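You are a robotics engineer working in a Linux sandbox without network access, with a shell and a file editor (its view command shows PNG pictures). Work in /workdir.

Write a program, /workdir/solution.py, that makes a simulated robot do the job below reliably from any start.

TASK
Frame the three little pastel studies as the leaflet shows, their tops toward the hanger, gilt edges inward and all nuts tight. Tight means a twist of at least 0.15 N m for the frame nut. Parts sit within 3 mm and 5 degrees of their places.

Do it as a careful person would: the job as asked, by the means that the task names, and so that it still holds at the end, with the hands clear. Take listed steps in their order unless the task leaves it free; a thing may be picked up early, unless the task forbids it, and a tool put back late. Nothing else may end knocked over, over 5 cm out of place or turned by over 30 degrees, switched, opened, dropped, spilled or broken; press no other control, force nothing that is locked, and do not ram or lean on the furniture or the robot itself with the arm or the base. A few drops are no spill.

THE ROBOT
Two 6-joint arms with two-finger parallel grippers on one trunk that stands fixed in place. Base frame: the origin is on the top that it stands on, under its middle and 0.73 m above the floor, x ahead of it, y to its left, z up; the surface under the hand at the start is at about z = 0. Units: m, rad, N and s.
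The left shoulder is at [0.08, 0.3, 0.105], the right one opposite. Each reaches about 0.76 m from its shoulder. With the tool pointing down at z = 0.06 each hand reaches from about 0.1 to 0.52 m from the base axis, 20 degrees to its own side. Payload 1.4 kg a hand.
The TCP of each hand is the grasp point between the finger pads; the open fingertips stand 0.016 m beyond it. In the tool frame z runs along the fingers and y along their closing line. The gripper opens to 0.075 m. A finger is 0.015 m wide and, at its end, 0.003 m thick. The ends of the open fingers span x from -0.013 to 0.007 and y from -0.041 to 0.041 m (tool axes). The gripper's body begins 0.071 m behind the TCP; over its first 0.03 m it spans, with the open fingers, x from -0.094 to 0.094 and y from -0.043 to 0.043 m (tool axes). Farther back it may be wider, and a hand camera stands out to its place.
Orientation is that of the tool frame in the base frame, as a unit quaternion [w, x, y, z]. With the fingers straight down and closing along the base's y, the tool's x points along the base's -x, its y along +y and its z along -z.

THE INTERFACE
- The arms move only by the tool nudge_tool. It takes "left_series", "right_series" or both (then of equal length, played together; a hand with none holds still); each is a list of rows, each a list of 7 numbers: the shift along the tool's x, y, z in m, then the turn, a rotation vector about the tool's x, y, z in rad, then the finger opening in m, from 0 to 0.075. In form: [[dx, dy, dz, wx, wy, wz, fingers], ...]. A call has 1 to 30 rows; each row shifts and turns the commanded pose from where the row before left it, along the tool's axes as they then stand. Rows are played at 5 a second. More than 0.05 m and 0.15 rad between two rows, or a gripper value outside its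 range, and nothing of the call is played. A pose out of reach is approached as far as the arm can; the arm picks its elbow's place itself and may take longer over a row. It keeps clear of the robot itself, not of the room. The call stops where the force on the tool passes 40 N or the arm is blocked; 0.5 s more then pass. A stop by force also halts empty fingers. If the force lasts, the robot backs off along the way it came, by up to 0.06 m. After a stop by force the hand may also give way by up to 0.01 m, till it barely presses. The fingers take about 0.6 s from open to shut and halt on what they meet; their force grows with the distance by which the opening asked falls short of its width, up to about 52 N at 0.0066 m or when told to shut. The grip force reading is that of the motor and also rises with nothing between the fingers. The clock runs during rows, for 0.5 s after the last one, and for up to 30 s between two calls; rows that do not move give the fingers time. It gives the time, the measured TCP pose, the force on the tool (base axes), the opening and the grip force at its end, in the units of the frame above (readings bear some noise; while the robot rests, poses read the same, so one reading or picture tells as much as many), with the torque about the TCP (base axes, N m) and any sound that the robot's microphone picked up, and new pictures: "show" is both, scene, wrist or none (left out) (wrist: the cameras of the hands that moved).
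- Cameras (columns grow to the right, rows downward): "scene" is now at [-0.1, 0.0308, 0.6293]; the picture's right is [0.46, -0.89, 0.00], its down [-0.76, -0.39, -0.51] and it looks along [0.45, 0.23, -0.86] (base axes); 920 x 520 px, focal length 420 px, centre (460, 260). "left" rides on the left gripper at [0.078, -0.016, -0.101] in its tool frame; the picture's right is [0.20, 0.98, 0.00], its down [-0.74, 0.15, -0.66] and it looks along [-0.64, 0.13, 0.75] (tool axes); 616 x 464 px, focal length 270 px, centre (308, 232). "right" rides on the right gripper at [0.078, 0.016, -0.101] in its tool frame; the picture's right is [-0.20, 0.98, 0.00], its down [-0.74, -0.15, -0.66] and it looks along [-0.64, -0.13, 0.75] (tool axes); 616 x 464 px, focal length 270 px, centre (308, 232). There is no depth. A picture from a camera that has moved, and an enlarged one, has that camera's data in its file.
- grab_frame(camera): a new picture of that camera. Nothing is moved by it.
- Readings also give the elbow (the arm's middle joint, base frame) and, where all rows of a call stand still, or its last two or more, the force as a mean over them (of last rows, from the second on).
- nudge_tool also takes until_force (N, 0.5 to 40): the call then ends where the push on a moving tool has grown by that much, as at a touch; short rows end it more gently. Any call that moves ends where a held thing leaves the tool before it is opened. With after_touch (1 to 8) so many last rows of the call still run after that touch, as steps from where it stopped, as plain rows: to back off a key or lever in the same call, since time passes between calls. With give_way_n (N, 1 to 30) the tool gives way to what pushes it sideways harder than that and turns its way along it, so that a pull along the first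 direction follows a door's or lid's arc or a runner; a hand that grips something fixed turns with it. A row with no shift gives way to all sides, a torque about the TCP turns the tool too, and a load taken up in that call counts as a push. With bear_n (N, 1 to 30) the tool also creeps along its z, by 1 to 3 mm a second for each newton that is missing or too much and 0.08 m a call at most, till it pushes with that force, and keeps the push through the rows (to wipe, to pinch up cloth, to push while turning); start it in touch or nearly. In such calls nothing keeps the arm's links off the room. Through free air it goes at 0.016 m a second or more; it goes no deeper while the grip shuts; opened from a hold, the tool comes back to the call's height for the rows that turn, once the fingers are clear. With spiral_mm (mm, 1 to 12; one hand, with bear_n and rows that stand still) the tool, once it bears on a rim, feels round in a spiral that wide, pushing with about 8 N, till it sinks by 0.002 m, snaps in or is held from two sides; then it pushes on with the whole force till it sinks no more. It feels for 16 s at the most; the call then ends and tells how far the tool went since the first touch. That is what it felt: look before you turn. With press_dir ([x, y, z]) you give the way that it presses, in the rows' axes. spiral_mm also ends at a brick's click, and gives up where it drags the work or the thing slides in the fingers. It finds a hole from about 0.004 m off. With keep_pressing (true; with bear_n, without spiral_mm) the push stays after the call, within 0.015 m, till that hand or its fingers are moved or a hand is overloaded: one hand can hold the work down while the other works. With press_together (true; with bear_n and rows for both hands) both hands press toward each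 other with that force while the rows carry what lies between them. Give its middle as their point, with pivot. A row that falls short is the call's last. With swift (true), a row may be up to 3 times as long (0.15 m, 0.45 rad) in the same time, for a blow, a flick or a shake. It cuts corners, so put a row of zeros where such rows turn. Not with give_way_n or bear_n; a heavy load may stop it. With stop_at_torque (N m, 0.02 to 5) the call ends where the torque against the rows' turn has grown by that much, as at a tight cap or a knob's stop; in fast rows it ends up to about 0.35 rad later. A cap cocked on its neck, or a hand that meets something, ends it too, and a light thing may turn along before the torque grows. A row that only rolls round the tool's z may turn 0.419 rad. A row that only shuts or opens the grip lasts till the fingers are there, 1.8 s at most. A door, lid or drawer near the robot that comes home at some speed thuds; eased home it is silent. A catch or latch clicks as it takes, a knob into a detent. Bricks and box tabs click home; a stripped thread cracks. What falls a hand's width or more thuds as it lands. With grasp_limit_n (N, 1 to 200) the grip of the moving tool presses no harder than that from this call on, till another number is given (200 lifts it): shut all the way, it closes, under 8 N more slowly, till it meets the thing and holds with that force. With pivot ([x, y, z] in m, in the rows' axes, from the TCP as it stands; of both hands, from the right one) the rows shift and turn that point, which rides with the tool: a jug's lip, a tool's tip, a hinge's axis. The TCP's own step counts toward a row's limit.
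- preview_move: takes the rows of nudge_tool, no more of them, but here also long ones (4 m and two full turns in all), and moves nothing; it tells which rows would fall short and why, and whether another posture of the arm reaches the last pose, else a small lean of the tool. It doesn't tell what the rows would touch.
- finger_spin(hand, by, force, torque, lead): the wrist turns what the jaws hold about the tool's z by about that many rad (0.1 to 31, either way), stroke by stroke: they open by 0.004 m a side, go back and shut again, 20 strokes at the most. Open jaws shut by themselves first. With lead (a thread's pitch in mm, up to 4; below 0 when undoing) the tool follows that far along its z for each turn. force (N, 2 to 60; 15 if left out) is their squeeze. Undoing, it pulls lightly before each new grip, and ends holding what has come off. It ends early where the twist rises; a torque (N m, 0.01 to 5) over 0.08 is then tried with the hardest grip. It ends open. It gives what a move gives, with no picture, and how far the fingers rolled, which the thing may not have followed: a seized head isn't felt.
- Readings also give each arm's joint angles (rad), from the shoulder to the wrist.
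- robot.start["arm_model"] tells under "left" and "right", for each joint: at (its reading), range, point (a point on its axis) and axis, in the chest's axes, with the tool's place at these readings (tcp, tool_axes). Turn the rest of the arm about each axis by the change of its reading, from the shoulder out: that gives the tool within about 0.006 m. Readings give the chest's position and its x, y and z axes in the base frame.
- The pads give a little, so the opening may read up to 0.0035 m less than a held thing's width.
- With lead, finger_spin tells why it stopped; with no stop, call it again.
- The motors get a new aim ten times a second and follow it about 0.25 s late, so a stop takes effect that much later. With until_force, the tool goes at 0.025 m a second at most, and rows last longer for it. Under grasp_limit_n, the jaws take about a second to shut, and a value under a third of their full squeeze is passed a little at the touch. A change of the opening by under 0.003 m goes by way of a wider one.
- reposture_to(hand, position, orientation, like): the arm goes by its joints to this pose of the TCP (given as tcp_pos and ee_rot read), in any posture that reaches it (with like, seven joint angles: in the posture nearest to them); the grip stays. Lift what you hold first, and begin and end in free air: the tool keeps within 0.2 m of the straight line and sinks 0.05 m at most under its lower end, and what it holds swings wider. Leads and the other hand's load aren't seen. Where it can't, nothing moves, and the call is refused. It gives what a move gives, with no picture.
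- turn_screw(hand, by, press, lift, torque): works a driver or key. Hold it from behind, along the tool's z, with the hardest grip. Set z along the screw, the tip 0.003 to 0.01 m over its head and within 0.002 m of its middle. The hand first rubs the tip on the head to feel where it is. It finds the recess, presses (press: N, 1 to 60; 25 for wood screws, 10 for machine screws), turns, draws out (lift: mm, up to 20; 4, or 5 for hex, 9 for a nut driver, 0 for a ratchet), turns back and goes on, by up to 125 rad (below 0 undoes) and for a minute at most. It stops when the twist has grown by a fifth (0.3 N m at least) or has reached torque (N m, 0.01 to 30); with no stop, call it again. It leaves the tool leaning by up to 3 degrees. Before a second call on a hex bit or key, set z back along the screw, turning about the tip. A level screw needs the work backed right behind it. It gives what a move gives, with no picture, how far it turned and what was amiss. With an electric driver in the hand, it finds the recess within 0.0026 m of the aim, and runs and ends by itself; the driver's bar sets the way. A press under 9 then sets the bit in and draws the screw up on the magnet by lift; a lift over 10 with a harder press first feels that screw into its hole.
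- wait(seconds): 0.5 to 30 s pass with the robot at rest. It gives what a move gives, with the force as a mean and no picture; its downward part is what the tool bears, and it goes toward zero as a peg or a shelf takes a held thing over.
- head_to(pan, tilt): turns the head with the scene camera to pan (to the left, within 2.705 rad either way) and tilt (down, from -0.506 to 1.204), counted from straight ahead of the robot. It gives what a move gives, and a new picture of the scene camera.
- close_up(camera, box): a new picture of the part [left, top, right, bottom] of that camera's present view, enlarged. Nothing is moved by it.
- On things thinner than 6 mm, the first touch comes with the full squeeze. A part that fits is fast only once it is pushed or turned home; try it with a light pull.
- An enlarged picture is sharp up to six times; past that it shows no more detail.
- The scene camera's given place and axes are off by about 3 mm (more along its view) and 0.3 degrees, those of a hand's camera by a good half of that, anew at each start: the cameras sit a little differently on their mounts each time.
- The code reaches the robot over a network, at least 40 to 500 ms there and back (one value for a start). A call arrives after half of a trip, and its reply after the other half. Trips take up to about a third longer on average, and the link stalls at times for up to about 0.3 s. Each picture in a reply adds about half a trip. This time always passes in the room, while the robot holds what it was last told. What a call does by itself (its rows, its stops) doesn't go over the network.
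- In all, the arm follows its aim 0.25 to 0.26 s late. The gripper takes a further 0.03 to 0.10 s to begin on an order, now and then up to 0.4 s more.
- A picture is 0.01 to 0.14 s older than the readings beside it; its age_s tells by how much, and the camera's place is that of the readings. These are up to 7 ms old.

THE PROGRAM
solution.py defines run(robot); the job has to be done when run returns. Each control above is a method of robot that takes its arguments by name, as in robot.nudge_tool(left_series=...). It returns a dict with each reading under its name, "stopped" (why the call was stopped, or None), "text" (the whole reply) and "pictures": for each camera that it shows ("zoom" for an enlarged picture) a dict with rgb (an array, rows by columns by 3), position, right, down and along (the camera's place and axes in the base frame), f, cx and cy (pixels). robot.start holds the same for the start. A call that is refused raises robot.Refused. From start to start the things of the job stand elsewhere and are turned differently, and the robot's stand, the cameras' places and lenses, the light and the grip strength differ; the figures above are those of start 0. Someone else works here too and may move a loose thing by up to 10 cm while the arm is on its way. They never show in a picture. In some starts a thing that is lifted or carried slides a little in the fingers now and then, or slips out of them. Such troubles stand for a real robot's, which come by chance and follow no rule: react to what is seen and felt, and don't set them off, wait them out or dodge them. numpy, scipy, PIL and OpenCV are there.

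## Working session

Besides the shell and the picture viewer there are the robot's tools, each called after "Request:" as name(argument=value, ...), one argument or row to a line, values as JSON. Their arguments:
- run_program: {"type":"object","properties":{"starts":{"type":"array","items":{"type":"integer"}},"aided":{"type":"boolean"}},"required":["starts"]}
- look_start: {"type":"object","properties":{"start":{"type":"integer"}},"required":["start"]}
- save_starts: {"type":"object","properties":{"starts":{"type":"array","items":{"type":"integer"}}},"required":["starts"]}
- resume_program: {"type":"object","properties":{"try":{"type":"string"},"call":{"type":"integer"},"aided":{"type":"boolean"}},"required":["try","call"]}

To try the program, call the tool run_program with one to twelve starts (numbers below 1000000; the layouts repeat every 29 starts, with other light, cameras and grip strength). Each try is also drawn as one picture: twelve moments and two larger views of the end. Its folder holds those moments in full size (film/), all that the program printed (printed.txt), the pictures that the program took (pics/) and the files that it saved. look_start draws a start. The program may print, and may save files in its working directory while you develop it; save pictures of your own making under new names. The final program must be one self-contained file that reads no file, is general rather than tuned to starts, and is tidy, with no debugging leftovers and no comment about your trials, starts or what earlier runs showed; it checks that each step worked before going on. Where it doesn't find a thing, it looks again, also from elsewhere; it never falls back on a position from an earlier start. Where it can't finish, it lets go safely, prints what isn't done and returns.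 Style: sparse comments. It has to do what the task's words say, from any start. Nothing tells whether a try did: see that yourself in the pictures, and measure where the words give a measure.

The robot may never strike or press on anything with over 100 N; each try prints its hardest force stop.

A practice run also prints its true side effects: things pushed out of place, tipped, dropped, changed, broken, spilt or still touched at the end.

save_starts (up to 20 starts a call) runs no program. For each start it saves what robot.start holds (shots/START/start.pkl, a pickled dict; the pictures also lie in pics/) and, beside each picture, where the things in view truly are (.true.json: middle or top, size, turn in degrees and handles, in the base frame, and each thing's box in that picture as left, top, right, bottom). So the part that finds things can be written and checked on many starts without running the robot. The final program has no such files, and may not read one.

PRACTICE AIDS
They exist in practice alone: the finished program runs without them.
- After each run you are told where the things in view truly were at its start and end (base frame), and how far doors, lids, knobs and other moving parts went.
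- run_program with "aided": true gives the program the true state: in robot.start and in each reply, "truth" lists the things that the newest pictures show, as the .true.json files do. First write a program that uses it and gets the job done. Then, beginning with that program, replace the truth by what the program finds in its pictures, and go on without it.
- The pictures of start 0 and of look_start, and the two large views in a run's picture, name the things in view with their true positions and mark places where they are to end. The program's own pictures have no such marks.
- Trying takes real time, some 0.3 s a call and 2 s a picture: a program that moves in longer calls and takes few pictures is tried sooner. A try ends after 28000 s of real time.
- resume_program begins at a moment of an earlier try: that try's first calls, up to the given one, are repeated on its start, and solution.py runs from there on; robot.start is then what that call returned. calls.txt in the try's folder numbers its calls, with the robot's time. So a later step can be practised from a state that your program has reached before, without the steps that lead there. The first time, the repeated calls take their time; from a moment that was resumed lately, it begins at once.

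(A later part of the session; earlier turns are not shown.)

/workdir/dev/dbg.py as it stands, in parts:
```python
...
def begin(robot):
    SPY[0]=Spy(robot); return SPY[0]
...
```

```bash
cd /workdir; cat src/i_plan.py
```

```text
# ---------------------------------------------------------------- where parts go and how to hold them

DOWN = np.diag([-1.0, 1.0, -1.0])
FINGER_END = np.array([[6, 0, 17], [-3, 0, 17], [-14, 0, 2]]) * MM
PAD = np.array([0, 0, 10 * MM])
BACK_OFF = frame(None, [0, 0, -32 * MM])
BITE, SHEET_OPENING, SHEET_TILT = 18 * MM, 28 * MM, 4 * DEG
NUT_OPENING, STROKE = 38 * MM, np.arange(119, -120, -7) * DEG
HOOK = 22 * MM


class Slot:
    """A place on the back. entry is the height over it at which the part first meets its guide."""

    def __init__(self, stage, shape, x, y, z, yaw, entry, name=''):
        self.stage, self.shape, self.name, self.entry = stage, shape, name or shape.name, entry * MM
        turns = range(0, 360, {NUT: 20, LONG_SPACER: 180, SHORT_SPACER: 180, GLAZING: 180}.get(shape, 360))
        self.poses = np.array([flat(x * MM, y * MM, z * MM, (yaw + t) * DEG) for t in turns])
        self.part, self.tight, self.turns = None, shape is not NUT, 0.0

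    @property
    def done(self):
        return self.part is not None and self.tight

    @property
    def ledge(self):
        """The height at which the part may catch on the end of the studs' thread."""
        return self.entry - (STUD_TOP - THREAD_END) * MM


def make_slots():
    slots = [Slot(0, STUDY, x, 0, BOARD - POCKET_DEPTH, 0, POCKET_DEPTH, name) for name, x in POCKETS.items()]
    slots += [Slot(1, LONG_SPACER, 0, y, BOARD, 0, STUD_TOP - BOARD) for y in both(68)]
    slots += [Slot(2, SHORT_SPACER, x, 0, BOARD, 90, PIN_TOP - BOARD) for x in both(125)]
    slots += [Slot(3, GLAZING, 0, 0, 30, 0, STUD_TOP - 30)]
    slots += [Slot(4, LONG_MOULDING, 0, y, 33, 180 * (y > 0), STUD_TOP - 33) for y in both(68)]
    slots += [Slot(5, SHORT_MOULDING, x, 0, 33, np.sign(x) * 90, STUD_TOP - 40) for x in both(125)]
    return slots + [Slot(6, NUT, x, y, 47, 0, STUD_TOP - 47) for x, y in STUDS]


def girth(shape):
    return shape.size[{STUDY: 0, GLAZING: 2}.get(shape, 1)]


def marks_of(shape):
    """The points of a part that have to meet their places."""
    return shape.holes if len(shape.holes) else shape.corners[shape.corners[:, 2] == 0]


def sole_of(shape):
    """Points that cover a part's footprint, just off the ground."""
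    return np.unique((part_skin(shape) * [1, 1, 0] / (4 * MM)).round(), axis=0) * 4 * MM + 3 * MM * UP


def hanging(pose, marks, heights):
    """pose, raised and tipped so that its marks are about that much higher."""
    z, along, across = np.linalg.lstsq(np.c_[np.ones(len(marks)), marks[:, :2]], heights, rcond=None)[0]
    return pose @ frame(turn([across, -along, 0]), z * UP)


def straddle(shape, yaw, along, pitch, roll=0.0):
    """The hand across a part, with the lower finger's end just over the part's underside."""
    R = spin(0, roll) @ spin(1, pitch) @ DOWN
    lowest = (FINGER_END @ R.T)[:, 2].min() - abs(np.sin(roll)) * girth(shape) / 2
    p = np.array([along, 0, 0]) - R @ PAD
    p[2] = (4.5 * MM if shape in (STUDY, NUT) else 3 * MM) - lowest - abs(roll) * 15 * MM
    return flat(0, 0, 0, yaw) @ frame(R, p)


def pinch(yaw, along, slant, flip, tilt):
    """The hand on a long edge of the glazing, tilted along that edge."""
    edge = np.array([along, GLAZING.size[1] / 2, GLAZING.size[2] / 2])
    z, y = np.array([np.sin(slant), -np.cos(slant), 0]), UP * flip
    level = frame(np.c_[np.cross(y, z), y, z], edge + (BITE - FINGER_END[0, 2]) * z)
    return flat(0, 0, 0, yaw) @ swung(level, [tilt, 0, 0], edge + BITE / 2 * z)


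class Grips:
    """Hand poses in a part's frame, as it is taken and as it is then held, and what speaks against each."""

    def __init__(self, taken, held, costs):
        self.taken, self.held, self.costs = np.array(taken), np.array(held), np.array(costs)

    def __getitem__(self, some):
        return Grips(self.taken[some], self.held[some], self.costs[some])


@functools.lru_cache(None)
def grips(shape, dragging=False):
    if shape is GLAZING:
        options = np.array(list(itertools.product((0, 180), range(-60, 61, 30), range(-40, 41, 10), both(1), range(15, 36, 5))))
        poses = [[pinch(yaw * DEG, along * MM, slant * DEG, flip, t * DEG) for t in (tilt, 0)]
                 for yaw, along, slant, flip, tilt in options]
        return Grips(*zip(*poses), np.square(options / [1, 40, 50, 1, 30])[:, [1, 2, 4]].sum(1))
    if shape is STUDY:
        options = [(yaw, 0, pitch, roll) for yaw in (90, 270) for pitch in (-10, 0, 10) for roll in range(-12, 13, 3)]
    elif shape is NUT:
        pitches = range(-35, 36, 5) if dragging else range(-15, 16, 5)
        options = [(yaw, -pitch / 10, pitch, 0) for yaw in range(0, 360, 15) for pitch in pitches]
    else:
        reach = shape.size[0] / MM / 2 - (10 if shape in (LONG_SPACER, SHORT_SPACER) else 37)
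        reach = reach if dragging else min(reach, 40)
        options = [(yaw, along, pitch, 0) for yaw in (0, 180) for along in np.linspace(-reach, reach, 11 if dragging else 7)
                   for pitch in range(-45, 46, 5)]
    poses = np.array([straddle(shape, yaw * DEG, along * MM, pitch * DEG, roll * DEG) for yaw, along, pitch, roll in options])
    costs = [(along / (150 if dragging else 40)) ** 2 + (pitch / 25) ** 2 + abs(roll) / 8 for _, along, pitch, roll in options]
    X = spread_over(poses, skin([PALM, LENS, STRUT], 8 * MM))
    return Grips(poses, poses, costs)[np.min([solid.distance(X) for solid in shape.solids], 0).min(1) > 5 * MM]


def releases(slot):
    """The poses on the back in which a part may be let go, and what speaks against each."""
    if slot.shape is STUDY:
        angles = np.array([s * a for a in range(4, 33, 4) for s in both(1)])
        corners = [np.array([-np.sign(a), 1, 0]) * STUDY.size / 2 for a in angles]
        tips = [swung(np.eye(4), [-2.5 * DEG, -a * DEG, 0], corner) for a, corner in zip(angles, corners)]
        return slot.poses[0] @ tips, (np.abs(angles) - 4) / 20
    return slot.poses, np.zeros(len(slot.poses))


def tipped(held, angle, reach):
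    """The glazing in its own frame, with the side of the hand at held lifted about a line that far beyond its middle."""
    side = np.sign(held[1, 3])
    return swung(np.eye(4), [side * angle, 0, 0], np.array([0, -side * reach, 0]))


def leaning(shape, held):
    """How a part goes on the studs: the glazing with its far edge first."""
    return tipped(held, SHEET_TILT, shape.holes[:, 1].max()) if shape is GLAZING else np.eye(4)


class Planner:
    def __init__(self, bench):
        self.bench, self.hand = bench, bench.hand
        self.rng, self.whim = np.random.default_rng(1), 0.01

    def bearing(self, X):
        """The direction in which the arm's foot sees the points X."""
        away = X - self.hand.chain.foot
        return np.arctan2(away[..., 1], away[..., 0])

    def strain(self, *poses):
        """0 where the hand reaches all the poses with ease, infinite where it misses one."""
        ease = np.min([self.hand.calibration.ease(M) for M in poses], 0)
        return np.where(ease > 0, 2 * (1 - ease) ** 2, np.inf)

    def fits(self, relief, poses, opening):
        tips, rest = relief.hand(poses, opening)
        return (tips > -0.5 * MM) & (rest > 3 * MM)

    def opening_for(self, relief, pose, shape):
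        """The widest sensible opening with which the hand gets to pose, or None."""
        for spare in (18 * MM, 12 * MM, 7 * MM):
            opening = SHEET_OPENING if shape is GLAZING else min(girth(shape) + spare, 75 * MM)
            if self.fits(relief, np.array([pose, pose @ BACK_OFF]), opening).all():
                return opening

    def takeable(self, part, dragging=False):
        """The grips that the arm reaches and has room for."""
        options = grips(part.shape, dragging)
        picks = part.pose @ options.taken
        options = Grips(options.taken, options.held, options.costs + self.strain(picks, picks @ BACK_OFF))
        options = options[np.isfinite(options.costs)]
        if not len(options.costs):
            return options
        relief, picks = self.bench.relief(part), part.pose @ options.taken
        opening = SHEET_OPENING if part.shape is GLAZING else girth(part.shape) + 7 * MM
        return options[self.fits(relief, picks, opening) & self.fits(relief, picks @ BACK_OFF, opening)]

    def placings(self, slot, options, backs):
        """For each pose of the back, each release and each grip: the hand's pose and its cost."""
        places, costs = releases(slot)
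        hands = backs[:, None, None] @ (places[:, None] @ [leaning(slot.shape, M) @ M for M in options.held])
        return hands, self.strain(hands, raised(hands, slot.entry + 12 * MM)) + options.costs + costs[:, None]

    def placing(self, slot, part):
        """The best way to bring part to slot: cost, grip and the release on the back; or None."""
        options = self.takeable(part)
        if not len(options.costs):
            return None
        hands, costs = (v[0] for v in self.placings(slot, options, self.bench.back.pose[None]))
        order = np.argsort(costs + self.whim * self.rng.random(costs.shape), axis=None)[:min(100, np.isfinite(costs).sum())]
        relief = self.bench.relief(part) if len(order) else None
        for r, g in zip(*np.unravel_index(order, costs.shape)):
            if self.fits(relief, raised(hands[r, g], 8 * MM * (part.shape is GLAZING)), girth(part.shape) + 6 * MM):
                return costs[r, g], options[g], releases(slot)[0][r] @ leaning(part.shape, options.held[g])

    def circling(self, slot, backs):
        """For each pose of the back: the upright hand at the nut in slot, turned step by step."""
        centres = (backs @ slot.poses[0])[:, :3, 3]
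        hands = np.tile(straddle(NUT, 0, 0, 0), (len(backs), len(STROKE), 1, 1))
        hands[..., :3, :3] = spin(2, self.bearing(centres)[:, None] + STROKE) @ DOWN
        hands[..., :3, 3] += centres[:, None]
        return hands

    def stroke(self, slot):
        """The hand's poses for the longest good stroke that tightens the nut in slot; or None."""
        hands = self.circling(slot, self.bench.back.pose[None])[0]
        costs, relief = self.strain(hands, raised(hands, 20 * MM)), self.bench.relief(slot.part)
        tips, rest = relief.hand(hands, NUT_OPENING)
        costs[(tips < 0) | (rest < 12 * MM)] = np.inf
        runs = [((costs[k:k + n] - 1.8).sum(), k, n) for n in range(12, 26) for k in range(len(hands) - n + 1)]
        cost, k, n = min(runs)
        return hands[k:k + n] if np.isfinite(cost) else None

    def poke(self, spot, part):
        """The best pose of the shut hand with its tip on spot, or None."""
        options = np.array(list(itertools.product(range(0, 360, 15), range(-55, 66, 5)))) * DEG
        poses = spin(2, self.bearing(spot)) @ spin(1, -options[:, 1]) @ spin(2, options[:, 0]) @ DOWN
        poses = np.array([frame(R) for R in poses])
        ends = spread_over(poses, hand_skin(0)[0])
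        poses[:, :3, 3] = spot - np.take_along_axis(ends, ends[..., 2].argmin(1)[:, None, None], 1)[:, 0]
        costs = self.strain(poses, raised(poses, 20 * MM)) + options[:, 1] ** 2 + 0.2 * wrap(options[:, 0]) ** 2
        relief = self.bench.relief(part)
        for k in np.argsort(costs)[:min(60, np.isfinite(costs).sum())]:
            if self.fits(relief, raised(poses[k], 1 * MM), 0):
                return poses[k]

    def raking(self, nut):
        """How to draw a far nut nearer with the flat of a finger: the hand's pose behind it and the stroke; or None."""
        relief, centre, ways = self.bench.relief(nut), nut.pose[:3, 3], []
        for angle, pitch, side, length in itertools.product(range(-60, 61, 10), range(46, 61, 2), both(1), (70, 45, 25)):
            heading = spin(2, self.bearing(centre) + angle * DEG)
            R = heading @ spin(1, -pitch * DEG) @ spin(2, side * np.pi / 2) @ DOWN
            tip = centre + heading @ [HOOK, 0, NUT.size[2] - 2 * MM]
            pose = frame(R, tip - R @ [-1 * MM, side * 3 * MM, FINGER_END[0, 2]])
            cost = self.strain(pose, raised(pose, 15 * MM)) + (pitch / 25) ** 2 + (angle / 40) ** 2 - length / 40
            ways.append((cost, pose, -length * MM * heading[:, 0]))
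        for cost, pose, stroke in sorted(ways, key=lambda way: way[0]):
            soles = spread_over(between(nut.pose, moved(nut.pose, stroke), 6 * MM), sole_of(NUT))
            hands = raised(between(moved(pose, stroke), pose), -5 * MM)
            if np.isfinite(cost) and relief.above(soles).min() > 0 and self.fits(relief, hands, 0).all():
                return pose, stroke

    def slide_for(self, load, handles, worth, checked):
        """How to slide load to a better pose: the part to hold, the grip and the end pose; or None.

        worth rates many poses roughly, checked rates one with all that may stand in the way."""
        relief, start, sole = self.bench.relief(load), load.pose, sole_of(load.shape)
        steps = self.rng.uniform(-1, 1, (6000, 3)) * [0.35, 0.2, 2.0] * self.rng.uniform(0, 1, (6000, 3)) ** 1.5
        ends = np.array([moved(start, [x, y, 0, 0, 0, a * (load.shape is not NUT)]) for x, y, a in steps])
        ends = ends[self.bench.inside(spread_over(ends, load.shape.corners)).min(1) > -10 * MM]
        ends = ends[self.bench.inside(ends[:, :3, 3]) > 20 * MM]
        ends = np.array(list(itertools.islice((M for M in ends if relief.above(carry(M, sole)) > 0), 700)) or [start])
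        effort = np.array([norm(gap(start, M) * [1, 1, 0, 0, 0, load.shape.size[0] / 2]) for M in ends])
        rough, now = worth(ends), min(worth(start[None])[0], checked(start))
        choices = [(part, self.takeable(part, True)) for part in handles]
        best, tried = (0, None), 0
        for k in np.argsort(effort - rough):
            if rough[k] - effort[k] - now <= best[0] or tried > 25:
                break
            way = between(start, ends[k], 6 * MM)
            if relief.above(spread_over(way, sole), False).min() < 0:
                continue
            cost, part, grip = min((self.handle_for(load, part, options, way, relief) for part, options in choices),
                                   key=lambda r: r[0])
            if rough[k] - effort[k] - now - 0.05 * cost > best[0]:
                tried += 1
                gain = min(rough[k], checked(ends[k])) - effort[k] - now - 0.05 * cost
                best = max(best, (gain, (part, grip, ends[k])), key=lambda r: r[0])
        return best[1]

    def handle_for(self, load, part, options, way, relief):
        """The best grip on part to lead load along way; one that has to twist little is better."""
        hands = way[::-4, None] @ (inv(load.pose) @ part.pose @ options.held)
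        d, spread = gap(load.pose, way[-1]), norm(load.shape.size[:2]) / 3.6
        arms = hands[..., :3, 3] - way[::-4, None, :3, 3]
        twist = (spread ** 2 * d[5] - np.cross(arms, d[:3])[..., 2]) / np.hypot(norm(d[:3]), spread * d[5])
        costs = options.costs + self.strain(hands).max(0) + (np.abs(twist).max(0) / 0.06) ** 2
        for g in np.argsort(costs)[:min(12, np.isfinite(costs).sum())]:
            if self.fits(relief, hands[:, g], girth(part.shape) + 7 * MM).all():
                return costs[g], part, options[g]
        return np.inf, None, None

    def fetching(self, part, slots):
        """A slide that brings part to where it can be taken up for one of the slots."""
        options = grips(part.shape)
        costs = np.min([self.placings(slot, options, self.bench.back.pose[None])[1][0].min(0) for slot in slots], 0)
        options = Grips(options.taken, options.held, costs) if np.isfinite(costs).any() else options
        options = options[np.argsort(options.costs)[:40]]

        relief, opening = self.bench.relief(part), girth(part.shape) + 12 * MM

        def worth(poses, checked=False):
            picks = poses[:, None] @ options.taken
            costs = self.strain(picks, picks @ BACK_OFF) + options.costs
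            if checked:
                costs[~(self.fits(relief, picks, opening) & self.fits(relief, picks @ BACK_OFF, opening))] = np.inf
            cost, far = costs.min(1), norm(poses[:, :2, 3] - self.hand.chain.foot[:2])
            return np.where(np.isfinite(cost), 3 - 0.2 * np.minimum(cost, 8), -3 * np.abs(far - 0.35))

        return self.slide_for(part, [part], worth, lambda pose: worth(pose[None], True)[0])

    def shifting(self, slots, handles):
        """A slide of the back after which as many of the slots as may be can be filled, in their order."""
        bench, start = self.bench, self.bench.back.pose
        parts = {slot: [p for p in bench.spare() if p.name == slot.name] for slot in slots}
        options = {part: self.takeable(part) for part in bench.spare() if part.shape is not NUT}

        def tally(cost_of):
            worth, alive = 0, True
            for _, group in itertools.groupby(slots, lambda slot: slot.stage):
                costs = np.array([cost_of(slot) for slot in group])
                worth = worth + (alive * np.isfinite(costs) * (1 - 0.08 * np.minimum(costs, 8))).sum(0)
                alive = alive & np.isfinite(costs).all(0)
                if not np.any(alive):
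                    break
            return worth

        def rough_cost(slot, backs):
            if slot.shape is NUT:
                hands = self.circling(slot, backs)
                return np.sort(self.strain(hands, raised(hands, 20 * MM)))[:, :18].mean(1)
            some = max((options[p] for p in parts[slot]), key=lambda o: len(o.costs))
            some = some if len(some.costs) else grips(slot.shape)
            return self.placings(slot, some[np.argsort(some.costs)[:100]], backs)[1].min((1, 2))

        def exact_cost(slot):
            if slot.shape is NUT:
                way = self.stroke(slot)
                return np.inf if way is None else (25 - len(way)) / 6
            ways = [self.placing(slot, part) for part in parts[slot] if len(options[part].costs)]
            return min([np.inf] + [way[0] for way in ways if way]) if ways else 0.0

        def checked(back):
            bench.back.pose = back
            worth = tally(exact_cost)
            bench.back.pose = start
            return worth

        return self.slide_for(bench.back, handles, lambda backs: tally(lambda slot: rough_cost(slot, backs)), checked)

    def lifted(self, q, height):
        """The angles nearest to q that have the hand at least that high."""
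        calibration, chain = self.hand.calibration, self.hand.chain
        M = calibration.model(calibration.x, q)
        M[2, 3] = max(M[2, 3], height)
        for _ in range(6):
            q, stretch = calibration.solve(M)
            M[:2, 3] -= unit(M[:2, 3] - chain.foot[:2]) * max(8 * MM - stretch, 0)
        return np.clip(q, chain.low + 2 * DEG, chain.high - 2 * DEG)

    def headroom(self, relief, a, b, opening, load, wide):
        """The least clearance of hand and load between the angles a and b."""
        calibration = self.hand.calibration
        line = np.linspace(a, b, int(norm(b - a) / 0.035) + 2)
        poses, own = calibration.model(calibration.x, line), calibration.elbow_room(line)
        if own.min() < min(own[0], own[-1], 0) - 2 * MM:
            return -1.0
        if wide:
            poses[:, 2, 3] -= 0.035 * norm(poses[:, :2, 3] - self.hand.chain.foot[:2]) ** 2  # the arm trails when lifting
        tips, rest = hand_skin(int(round(opening / MM)))
        near = tips if load is None else np.vstack([tips, carry(load.local, part_skin(load.shape))])
        near, rest = spread_over(poses, near), spread_over(poses, rest)
        strays = near[..., 2].min() - MAT - 10 * MM if wide else np.inf  # a flat part may have been moved into the way
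        return min(relief.above(near, wide).min(), relief.above(rest).min(), strays)

    def route(self, goal, opening):
        """Joint angles that lead over everything to the angles goal, as low as is safe."""
        load, start = self.bench.held, self.hand.q
        relief, best = self.bench.relief(load), (-np.inf, None)
        middle = self.hand.calibration.solve(frame(DOWN, self.hand.chain.foot + [0.28, -0.03, 0]))[0]
        middle[5] = (start[5] + goal[5]) / 2
        for detour in ([], [middle]):
            for height in np.arange(0.04, 0.22, 0.012):
                path = [start] + [self.lifted(q, height) for q in [start] + detour + [goal]] + [goal]
                ends = min(self.headroom(relief, a, b, opening, load, False) for a, b in (path[:2], path[-2:]))
                room = min(self.headroom(relief, a, b, opening, load, True) for a, b in zip(path[1:-2], path[2:-1]))
                room = min(room - 10 * MM, ends + 1 * MM)
                if room > 0:
                    return path[1:]
                best = max(best, (room, path[1:]), key=lambda r: r[0])
        if best[0] < -12 * MM:
            raise Trouble('no free way')
        return best[1]
```

```bash
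cd /workdir; cat dev/t_plan.py dev/fake.py dev/lg.sh dev/mont.py; ls runs | tail -5; cat runs/045_start6/calls.txt | tail -3
```

```text
from fake import *
import sys, resource
job=offline(int(sys.argv[1]), eval(sys.argv[2]) if len(sys.argv)>2 else None); b=job.bench; plan=job.plan
lib.mm=lambda v:(np.asarray(v)*1000).round(1).tolist()
def place(slot,part,grip,pl):
    part.pose=b.back.pose@min(slot.poses,key=lambda M:norm(gap(M,pl))); part.attach(b.back); slot.part=part; part.seated=True
def slide(load,part,grip,end): load.pose=end
def rake(nut,poke,stroke): nut.pose=moved(nut.pose,stroke)
def tighten(slot,way): slot.tight=True
job.place,job.slide,job.rake,job.tighten=place,slide,rake,tighten
t00=time.time()
for it in range(45):
    if all(s.done for s in job.slots): print('DONE',it); break
    t0=time.time()
    try: job.next_step()
    except Trouble as t: print('STUCK',t); break
    if time.time()-t0>2: print('   %.1fs'%(time.time()-t0))
print('total %.0fs, %d MB'%(time.time()-t00,resource.getrusage(resource.RUSAGE_SELF).ru_maxrss/1024))
"""offline: planning from a saved start"""
from lib import *
import lib
lib.log=print
def offline(s=0,x=None):
    class R: start=pickle.load(open(f'/workdir/shots/{s}/start.pkl','rb'))
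    job=Job(R); b=job.bench
    t=json.load(open(f'/workdir/shots/{s}/pics/000_scene.true.json'))['things']; B=truth_bodies(t)
    back=B[0].pose
    B.append(Body(NUT,back@flat(-0.235,0.162,0)))
    for p in b.parts:
        o=next(o for o in B if o.shape is p.shape and (p.shape is not STUDY or p.name in o.name)); B.remove(o); p.pose=o.pose
    b.leaflet.pose=back@flat(-0.056,-0.157,0); b.rest.pose=raised(b.parts[12].pose,-0.026)
    b.mark_area()
    if x is not None: b.hand.calibration.x[:len(x)]=x
    return job
#!/bin/bash
grep -v '^ fit\|^      [a-z]' /workdir/runs/$1*/log.txt | cut -c1-${2:-220}
import sys,glob
from PIL import Image, ImageDraw
def mont(files,out,cols=2,w=616):
    ims=[Image.open(f).convert('RGB') for f in files]
    ims=[i.resize((w,int(i.height*w/i.width)),Image.LANCZOS) if i.width!=w else i for i in ims]
    h=max(i.height for i in ims); rows=(len(ims)+cols-1)//cols
    M=Image.new('RGB',(w*cols,h*rows))
    for k,(i,f) in enumerate(zip(ims,files)):
        ImageDraw.Draw(i).text((3,3),f.split('/')[-1],fill=(255,0,255)); M.paste(i,(k%cols*w,k//cols*h))
    M.save(out)
if __name__=='__main__':
    run=glob.glob('/workdir/runs/%s_*'%sys.argv[1])[0] if '_' not in sys.argv[1] else '/workdir/runs/'+sys.argv[1]
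    cols=int(sys.argv[2]); w=int(sys.argv[3])
    fs=[]
    for n in sys.argv[4:]:
        fs+=sorted(glob.glob(run+'/pics/%s*.png'%n)) or sorted(glob.glob(run+'/%s*'%n))
    mont(fs,'/tmp/m.png',cols,w)
041_start6
042_start6
043_start6
044_start6
045_start6
863 1331.9 s nudge_tool
864 1338.5 s nudge_tool
865 1341.5 s nudge_tool
```

View /workdir/start0/pics/000_scene.png

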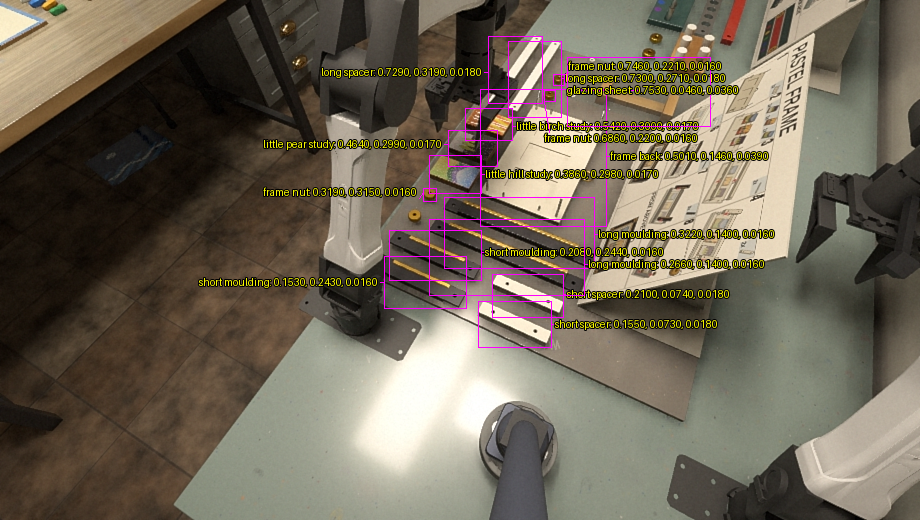

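```bash
cd /workdir/dev; mkdir -p /tmp/plans; (for s in $(seq 0 28); do OMP_NUM_THREADS=1 OPENBLAS_NUM_THREADS=1 nice python3 t_plan.py $s > /tmp/plans/$s.txt 2>&1; done) > /dev/null 2>&1 &
sleep 200; tail -n 3 /tmp/plans/*.txt; cat /tmp/plans/0.txt | cut -c1-170
cat > /workdir/solution.py <<'E'
import sys; sys.path.insert(0,'/workdir/dev')
from dbg import *
import lib
def run(robot):
    lib.run(begin(robot))
E
```

```text
==> /tmp/plans/0.txt <==
PLAN tighten [-125.0 68.0 47.0 | yaw 0.00 lean 0.00] 25
DONE 31
total 13s, 248 MB

==> /tmp/plans/1.txt <==
PLAN tighten [-125.0 68.0 47.0 | yaw 0.00 lean 0.00] 13
DONE 30
total 12s, 248 MB

==> /tmp/plans/10.txt <==
PLAN tighten [-125.0 68.0 47.0 | yaw 0.00 lean 0.00] 25
DONE 31
total 11s, 248 MB

==> /tmp/plans/11.txt <==
PLAN tighten [-125.0 68.0 47.0 | yaw 0.00 lean 0.00] 25
DONE 32
total 12s, 248 MB

==> /tmp/plans/12.txt <==
PLAN tighten [-125.0 68.0 47.0 | yaw 0.00 lean 0.00] 25
DONE 31
total 11s, 248 MB

==> /tmp/plans/13.txt <==
PLAN tighten [125.0 -68.0 47.0 | yaw 0.00 lean 0.00] 12
DONE 29
total 10s, 248 MB

==> /tmp/plans/14.txt <==
PLAN place short spacer 0.7322790236456291 [-3.4 0.0 21.0 | yaw 0.00 lean 160.00] [125.0 0.0 12.0 | yaw 90.00 lean 0.00]
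STUCK no way to bring the glazing to its place
total 13s, 252 MB

==> /tmp/plans/15.txt <==
PLAN tighten [125.0 68.0 47.0 | yaw 0.00 lean 0.00] 25
DONE 31
total 12s, 248 MB

==> /tmp/plans/16.txt <==

==> /tmp/plans/2.txt <==
PLAN tighten [-125.0 68.0 47.0 | yaw 0.00 lean 0.00] 14
DONE 30
total 13s, 247 MB

==> /tmp/plans/3.txt <==
PLAN tighten [-125.0 68.0 47.0 | yaw 0.00 lean 0.00] 25
DONE 31
total 13s, 247 MB

==> /tmp/plans/4.txt <==
PLAN tighten [-125.0 68.0 47.0 | yaw 0.00 lean 0.00] 25
DONE 31
total 12s, 248 MB

==> /tmp/plans/5.txt <==
PLAN tighten [-125.0 68.0 47.0 | yaw 0.00 lean 0.00] 25
DONE 31
total 12s, 247 MB

==> /tmp/plans/6.txt <==
PLAN tighten [-125.0 68.0 47.0 | yaw 0.00 lean 0.00] 13
DONE 30
total 12s, 247 MB

==> /tmp/plans/7.txt <==
PLAN tighten [125.0 68.0 47.0 | yaw 0.00 lean 0.00] 25
DONE 30
total 12s, 248 MB

==> /tmp/plans/8.txt <==
PLAN tighten [125.0 68.0 47.0 | yaw 0.00 lean 0.00] 25
DONE 31
total 13s, 247 MB

==> /tmp/plans/9.txt <==
PLAN tighten [-125.0 68.0 47.0 | yaw 0.00 lean 0.00] 25
DONE 31
total 12s, 247 MB
PLAN place pear 0.0 [0.0 0.0 21.5 | yaw 0.00 lean 180.00] [-74.1 0.1 12.7 | yaw 0.00 lean 4.72]
PLAN place hill 0.4 [0.0 0.0 21.5 | yaw 0.00 lean 180.00] [73.2 0.2 16.2 | yaw 0.00 lean 12.26]
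PLAN place birch 0.6896982407726482 [-0.5 0.0 22.1 | yaw -90.00 lean 177.00] [-0.1 0.1 12.7 | yaw 0.00 lean 4.72]
PLAN fetch long spacer [729.0 319.0 9.0 | yaw -179.00 lean 0.00] [544.3 318.8 9.0 | yaw -177.67 lean 0.00] [129.2 -0.0 20.9 | yaw 180.00 lean 155.00]
PLAN place long spacer 0.27801255344203046 [15.1 -0.0 20.8 | yaw 180.00 lean 170.00] [0.0 68.0 12.0 | yaw 180.00 lean 0.00]
PLAN fetch long spacer [730.0 271.0 9.0 | yaw -179.00 lean 0.00] [590.7 273.8 9.0 | yaw 177.59 lean 0.00] [129.2 -0.0 20.9 | yaw 180.00 lean 155.00]
PLAN place long spacer 0.7511111111111113 [16.8 -0.0 21.0 | yaw 180.00 lean 160.00] [0.0 -68.0 12.0 | yaw 180.00 lean 0.00]
PLAN place short spacer 0.0 [0.0 0.0 20.0 | yaw 0.00 lean 180.00] [-125.0 0.0 12.0 | yaw -90.00 lean 0.00]
PLAN shift [500.8 157.5 9.0 | yaw 1.00 lean 0.00] [493.1 167.4 9.0 | yaw -72.29 lean 0.00] long spacer [0.0 -68.0 12.0 | yaw 180.00 lean 0.00] [26.7 -0.0 20.8 | yaw 180.0
   3.7s
PLAN place short spacer 1.6808795725668695 [-5.0 0.0 20.7 | yaw 0.00 lean 150.00] [125.0 0.0 12.0 | yaw 90.00 lean 0.00]
PLAN shift [493.1 167.4 9.0 | yaw -72.29 lean 0.00] [496.5 187.6 9.0 | yaw -125.00 lean 0.00] long spacer [0.0 -68.0 12.0 | yaw 180.00 lean 0.00] [-24.1 0.0 20.5 | yaw 18
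   2.1s
PLAN place glazing 1.1739436623048816 [0.3 -76.1 5.3 | yaw -33.97 lean 118.02] [0.0 0.2 34.7 | yaw 0.00 lean 4.00]
PLAN place long moulding 0.10501379344528809 [0.9 0.0 20.2 | yaw 0.00 lean 175.00] [0.0 -68.0 33.0 | yaw 0.00 lean 0.00]
PLAN place long moulding 3.0747864632743127 [-5.0 0.0 19.2 | yaw 180.00 lean 150.00] [0.0 68.0 33.0 | yaw 180.00 lean 0.00]
PLAN place short moulding 0.16000000000000003 [-1.7 0.0 20.8 | yaw 0.00 lean 170.00] [125.0 0.0 33.0 | yaw 90.00 lean 0.00]
PLAN shift [496.5 187.6 9.0 | yaw -125.00 lean 0.00] [360.2 164.5 9.0 | yaw -157.30 lean 0.00] short moulding [125.0 -0.0 33.0 | yaw 90.00 lean 0.00] [-27.9 0.0 20.5 | ya
PLAN place short moulding 2.1394052307273754 [31.7 0.0 19.2 | yaw 0.00 lean 150.00] [-125.0 0.0 33.0 | yaw -90.00 lean 0.00]
PLAN place nut 0.0 [0.0 0.0 21.5 | yaw 0.00 lean 180.00] [125.0 -68.0 47.0 | yaw -40.00 lean 0.00]
PLAN tighten [125.0 -68.0 47.0 | yaw 0.00 lean 0.00] 25
PLAN place nut 0.0 [0.0 0.0 21.5 | yaw 0.00 lean 180.00] [125.0 68.0 47.0 | yaw -100.00 lean 0.00]
PLAN tighten [125.0 68.0 47.0 | yaw 0.00 lean 0.00] 25
PLAN rake [686.0 220.0 9.0 | yaw -179.00 lean 0.00] [697.9 219.5 35.0 | yaw 82.71 lean 134.00] [-69.4, 8.9, -0.0]
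PLAN fetch nut [616.6 228.9 9.0 | yaw -179.00 lean 0.00] [529.6 247.6 9.0 | yaw -179.00 lean 0.00] [2.0 -0.0 22.2 | yaw 180.00 lean 150.00]
PLAN place nut 0.09848134936372421 [0.1 -0.4 21.7 | yaw -75.00 lean 175.00] [-125.0 -68.0 47.0 | yaw -20.00 lean 0.00]
PLAN tighten [-125.0 -68.0 47.0 | yaw 0.00 lean 0.00] 25
PLAN shift [360.2 164.5 9.0 | yaw -157.30 lean 0.00] [306.6 175.4 9.0 | yaw -146.15 lean 0.00] long moulding [-0.0 -68.0 33.0 | yaw 0.00 lean 0.00] [20.4 -0.0 20.0 | yaw 
PLAN rake [746.0 221.0 9.0 | yaw -179.00 lean 0.00] [756.3 219.0 33.8 | yaw 73.42 lean 128.00] [-67.1, 20.0, -0.0]
PLAN rake [678.9 241.0 9.0 | yaw -179.00 lean 0.00] [690.8 240.8 35.0 | yaw 84.54 lean 134.00] [-69.7, 6.7, -0.0]
PLAN fetch nut [609.2 247.6 9.0 | yaw -179.00 lean 0.00] [530.4 237.4 9.0 | yaw -179.00 lean 0.00] [1.7 -0.0 22.4 | yaw 180.00 lean 155.00]
PLAN place nut 0.09569921552902518 [0.2 0.3 21.7 | yaw 60.00 lean 175.00] [-125.0 68.0 47.0 | yaw 180.00 lean 0.00]
PLAN tighten [-125.0 68.0 47.0 | yaw 0.00 lean 0.00] 25
DONE 31
total 13s, 248 MB
```

```bash
sleep 150; cd /tmp/plans; grep -H "STUCK\|DONE\|Error" *.txt | tr '\n' ' '; echo; cut -c1-200 14.txt
```

```text
0.txt:DONE 31 1.txt:DONE 30 10.txt:DONE 31 11.txt:DONE 32 12.txt:DONE 31 13.txt:DONE 29 14.txt:STUCK no way to bring the glazing to its place 15.txt:DONE 31 16.txt:STUCK no way to bring the glazing to its place 17.txt:STUCK no way to bring the short moulding to its place 18.txt:DONE 31 19.txt:DONE 31 2.txt:DONE 30 20.txt:DONE 31 21.txt:DONE 32 22.txt:DONE 31 23.txt:DONE 30 24.txt:DONE 31 25.txt:DONE 31 26.txt:DONE 32 3.txt:DONE 31 4.txt:DONE 31 5.txt:DONE 31 6.txt:DONE 30 7.txt:DONE 30 8.txt:DONE 31 9.txt:DONE 31 
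PLAN place pear 0.0011173814658386985 [0.0 0.0 21.5 | yaw 0.00 lean 180.00] [-74.1 0.1 12.7 | yaw 0.00 lean 4.72]
PLAN place hill 0.7070412325091013 [0.0 0.0 21.5 | yaw 0.00 lean 180.00] [72.7 0.2 18.0 | yaw 0.00 lean 16.19]
PLAN place birch 1.1265338045811337 [-1.6 0.0 23.0 | yaw -90.00 lean 171.00] [0.1 0.1 12.7 | yaw 0.00 lean 4.72]
PLAN fetch long spacer [756.0 302.0 9.0 | yaw 179.00 lean 0.00] [568.8 291.5 9.0 | yaw -177.92 lean 0.00] [130.0 -0.0 20.7 | yaw 180.00 lean 150.00]
PLAN place long spacer 0.4716417865587754 [15.9 -0.0 21.0 | yaw 180.00 lean 165.00] [0.0 68.0 12.0 | yaw 180.00 lean 0.00]
PLAN shift [524.2 146.5 9.0 | yaw -1.00 lean 0.00] [529.5 172.3 9.0 | yaw -69.56 lean 0.00] long spacer [0.0 68.0 12.0 | yaw 180.00 lean 0.00] [127.6 -0.0 21.0 | yaw 180.00 lean 165.00]
   4.3s
PLAN shift [529.5 172.3 9.0 | yaw -69.56 lean 0.00] [477.0 189.2 9.0 | yaw -77.56 lean 0.00] long spacer [0.0 68.0 12.0 | yaw 180.00 lean 0.00] [27.6 0.0 20.2 | yaw 0.00 lean 165.00]
   4.4s
PLAN fetch long spacer [756.0 254.0 9.0 | yaw 179.00 lean 0.00] [680.0 273.7 9.0 | yaw 169.83 lean 0.00] [105.7 -0.0 20.4 | yaw 180.00 lean 145.00]
PLAN place long spacer 2.4324286166607654 [32.4 -0.0 20.4 | yaw 180.00 lean 145.00] [0.0 -68.0 12.0 | yaw 180.00 lean 0.00]
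PLAN place short spacer 0.021083262903857553 [0.0 0.0 20.0 | yaw 0.00 lean 180.00] [-125.0 0.0 12.0 | yaw 90.00 lean 0.00]
PLAN place short spacer 0.7322790236456291 [-3.4 0.0 21.0 | yaw 0.00 lean 160.00] [125.0 0.0 12.0 | yaw 90.00 lean 0.00]
STUCK no way to bring the glazing to its place
total 13s, 252 MB
```

```bash
cd /workdir; cat src/e_room.py src/d_arm.py
```

```text
# ---------------------------------------------------------------- clearances

def skin(solids, step):
    """Points spread over the faces of the solids."""
    points = []
    for solid in solids:
        for a, b, c in solid.corners[ConvexHull(solid.corners).simplices]:
            n = int(max(norm(b - a), norm(c - a), norm(c - b)) / step * 1.5) + 1
            points += [a + ((b - a) * i + (c - a) * j) / n for i in range(n + 1) for j in range(n + 1 - i)]
    points = np.vstack([s.corners for s in solids] + [points])
    corners = sum(len(s.corners) for s in solids)
    first = np.unique(np.rint(points / step), axis=0, return_index=True)[1]
    return points[np.union1d(first, np.arange(corners))]


@functools.lru_cache(None)
def hand_skin(opening_mm):
    """The finger ends, and the rest of the hand."""
    wedges = skin(fingers(opening_mm * MM)[:2], 5 * MM)
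    near = wedges[:, 2] > -15 * MM
    return wedges[near], np.vstack([wedges[~near][::2], skin(fingers(opening_mm * MM)[2:] + [PALM, LENS, STRUT, WRIST], 12 * MM)])


@functools.lru_cache(None)
def part_skin(shape):
    return skin(shape.solids, 8 * MM)


def spread_over(poses, X):
    """The points X as carried by each of the poses."""
    return X @ np.swapaxes(poses[..., :3, :3], -1, -2) + poses[..., None, :3, 3]


class Relief:
    """The height of everything on the table, widened by a small and by a large margin."""
    CELL, CORNER, SIZE = 2 * MM, np.array([-0.15, -0.35]), (620, 520)

    def __init__(self, bodies, foot):
        top = np.full(self.SIZE, MAT, np.float32)
        for b in bodies:
            for solid in b.shape.solids:
                self.stamp(top, b.pose, solid)
        self.stamp(top, flat(*foot[:2], 0), post(0, 0, 42, (0, 100), 12))
        disc = lambda n: cv2.getStructuringElement(cv2.MORPH_ELLIPSE, (n, n))
        self.fine, self.wide = cv2.dilate(top, disc(3)), cv2.dilate(top, disc(9))

    def stamp(self, top, pose, solid):
        corners = carry(pose, solid.corners)
        cells = np.rint((corners[:, :2] - self.CORNER) / self.CELL).astype(np.int32)
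        low, high = np.maximum(cells.min(0), 0), np.minimum(cells.max(0) + 1, self.SIZE)
        if (high <= low).any():
            return
        mask = np.zeros(high - low, np.uint8)
        cv2.fillConvexPoly(mask, cv2.convexHull(np.ascontiguousarray((cells - low)[:, ::-1], np.int32)), 1)
        x, y = np.meshgrid(*(np.arange(low[k], high[k]) * self.CELL + self.CORNER[k] for k in (0, 1)), indexing='ij')
        height = np.full(mask.shape, corners[:, 2].max())
        for n, d in zip(solid.planes[:, :3] @ pose[:3, :3].T, solid.planes[:, 3]):
            if n[2] > 0.3:
                height = np.minimum(height, (n @ pose[:3, 3] - d - n[0] * x - n[1] * y) / n[2])
        area = top[low[0]:high[0], low[1]:high[1]]
        np.maximum(area, height * mask, out=area, casting='unsafe')

    def above(self, X, wide=True):
        """How far the lowest of the points X (last but one axis) is over the relief."""
        cells = np.clip(((X[..., :2] - self.CORNER) / self.CELL + 0.5).astype(int), 0, np.array(self.SIZE) - 1)
        return (X[..., 2] - (self.wide if wide else self.fine)[cells[..., 0], cells[..., 1]]).min(-1)

    def hand(self, poses, opening):
        """The clearances of the finger ends and of the rest of the hand."""
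        tips, rest = hand_skin(int(round(opening / MM)))
        return self.above(spread_over(poses, tips), False), self.above(spread_over(poses, rest))
# ---------------------------------------------------------------- the arm's geometry

JOINTS = [0, 1, 3, 4, 5, 6]
# Balls round the hand's camera and body (middle, radius) that the upper arm's axis has to stay out of.
KEEP_OUT = np.array([[61, -25, -128, 72], [-28, -6, -69, 88]]) * MM


def spin(axis, a):
    """Rotations by the angles a about a coordinate axis."""
    a = np.asarray(a, float)
    i, j = (axis + 1) % 3, (axis + 2) % 3
    R = np.zeros(a.shape + (3, 3))
    R[..., axis, axis] = 1
    R[..., i, i] = R[..., j, j] = np.cos(a)
    R[..., j, i], R[..., i, j] = np.sin(a), -np.sin(a)
    return R


class Chain:
    """Closed-form kinematics, for one pose or for arrays of them."""

    def __init__(self, start):
        model = start['arm_model']['left']
        at, points = np.array(model['at'])[JOINTS], np.array(model['point'])[JOINTS]
        self.low, self.high = np.array(model['range'])[JOINTS].T
        self.foot = np.r_[points[0, :2], points[1, 2]] + start['chest position']
        self.hip = norm(points[1, :2] - points[0, :2])
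        self.upper, self.fore = norm(points[2] - points[1]), norm(points[3] - points[2])
        self.bend = np.arccos((points[3, 2] - points[2, 2]) / self.fore) - at[1] - at[2]
        link = spin(2, -at[0]) @ spin(1, at[1:4].sum()) @ UP
        self.wrist = (points[4] - points[3]) @ link
        self.hand = np.array(model['tool_axes']) @ (model['tcp'] - points[3] - self.wrist * link) * [1, 0, 1]

    def points(self, q):
        """Shoulder, elbow, wrist bend and wrist centre."""
        q = np.asarray(q, float)
        out = spin(2, -q[..., 0])[..., 0]
        slopes = (np.pi / 2 + 0 * q[..., 1], q[..., 1], q[..., 1] + q[..., 2] + self.bend, q[..., 1:4].sum(-1))
        links = [length * (np.sin(a)[..., None] * out + np.cos(a)[..., None] * UP)
                 for length, a in zip((self.hip, self.upper, self.fore, self.wrist), slopes)]
        return self.foot + np.cumsum(links, 0)

    def pose(self, q):
        q = np.asarray(q, float)
        M = np.zeros(q.shape[:-1] + (4, 4))
        R = spin(2, -q[..., 0]) @ spin(1, q[..., 1:4].sum(-1)) @ spin(0, np.pi / 2 - q[..., 4]) @ spin(2, -q[..., 5])
        M[..., :3, :3], M[..., :3, 3], M[..., 3, 3] = R, self.points(q)[3] + R @ self.hand, 1
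        return M

    def joints(self, M):
        """The angles for M, and by how much the arm could still stretch (below zero: out of reach)."""
        R = M[..., :3, :3]
        centre = M[..., :3, 3] - R @ self.hand - self.foot
        swing = np.arctan2(centre[..., 1], centre[..., 0])
        R = spin(2, -swing) @ R
        slope = np.arctan2(-R[..., 0, 2], -R[..., 2, 2]) + np.pi
        r = norm(centre[..., :2]) - self.hip - self.wrist * np.sin(slope)
        z = centre[..., 2] - self.wrist * np.cos(slope)
        far = np.hypot(r, z)
        elbow = np.arccos(np.clip((far ** 2 - self.upper ** 2 - self.fore ** 2) / (2 * self.upper * self.fore), -1, 1))
        lift = np.arctan2(r, z) - np.arctan2(self.fore * np.sin(elbow), self.upper + self.fore * np.cos(elbow))
        elbow = elbow - self.bend
        q = np.stack([-swing, lift, elbow, slope - lift - elbow, np.pi / 2 + np.arcsin(np.clip(R[..., 1, 2], -1, 1)),
                      -np.arctan2(R[..., 1, 0], R[..., 1, 1])], -1)
        return q, self.upper + self.fore - far

    def stretch(self, q):
        elbow = np.maximum(q[..., 2] + self.bend, 0)
        return self.upper + self.fore - np.sqrt(self.upper ** 2 + self.fore ** 2 + 2 * self.upper * self.fore * np.cos(elbow))

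    def within(self, q):
        """The nearest angles that keep off the stops and leave the elbow bent."""
        q = np.clip(q, self.low + 1 * DEG, self.high - 1 * DEG)
        q[2] = max(q[2], 10 * DEG - self.bend)
        return q

    def room(self, q):
        """The angle that is left to the nearest stop."""
        return np.minimum(q - self.low, self.high - q).min(-1)

    def elbow_room(self, q):
        """How far the hand keeps off the upper arm."""
        shoulder, elbow = self.points(q)[:2, ..., None, :]
        X, axis = spread_over(self.pose(q), KEEP_OUT[:, :3]) - shoulder, unit(elbow - shoulder)
        foot = np.clip((X * axis).sum(-1, keepdims=True), 0, self.upper) * axis
        return (norm(X - foot) - KEEP_OUT[:, 3]).min(-1)
```

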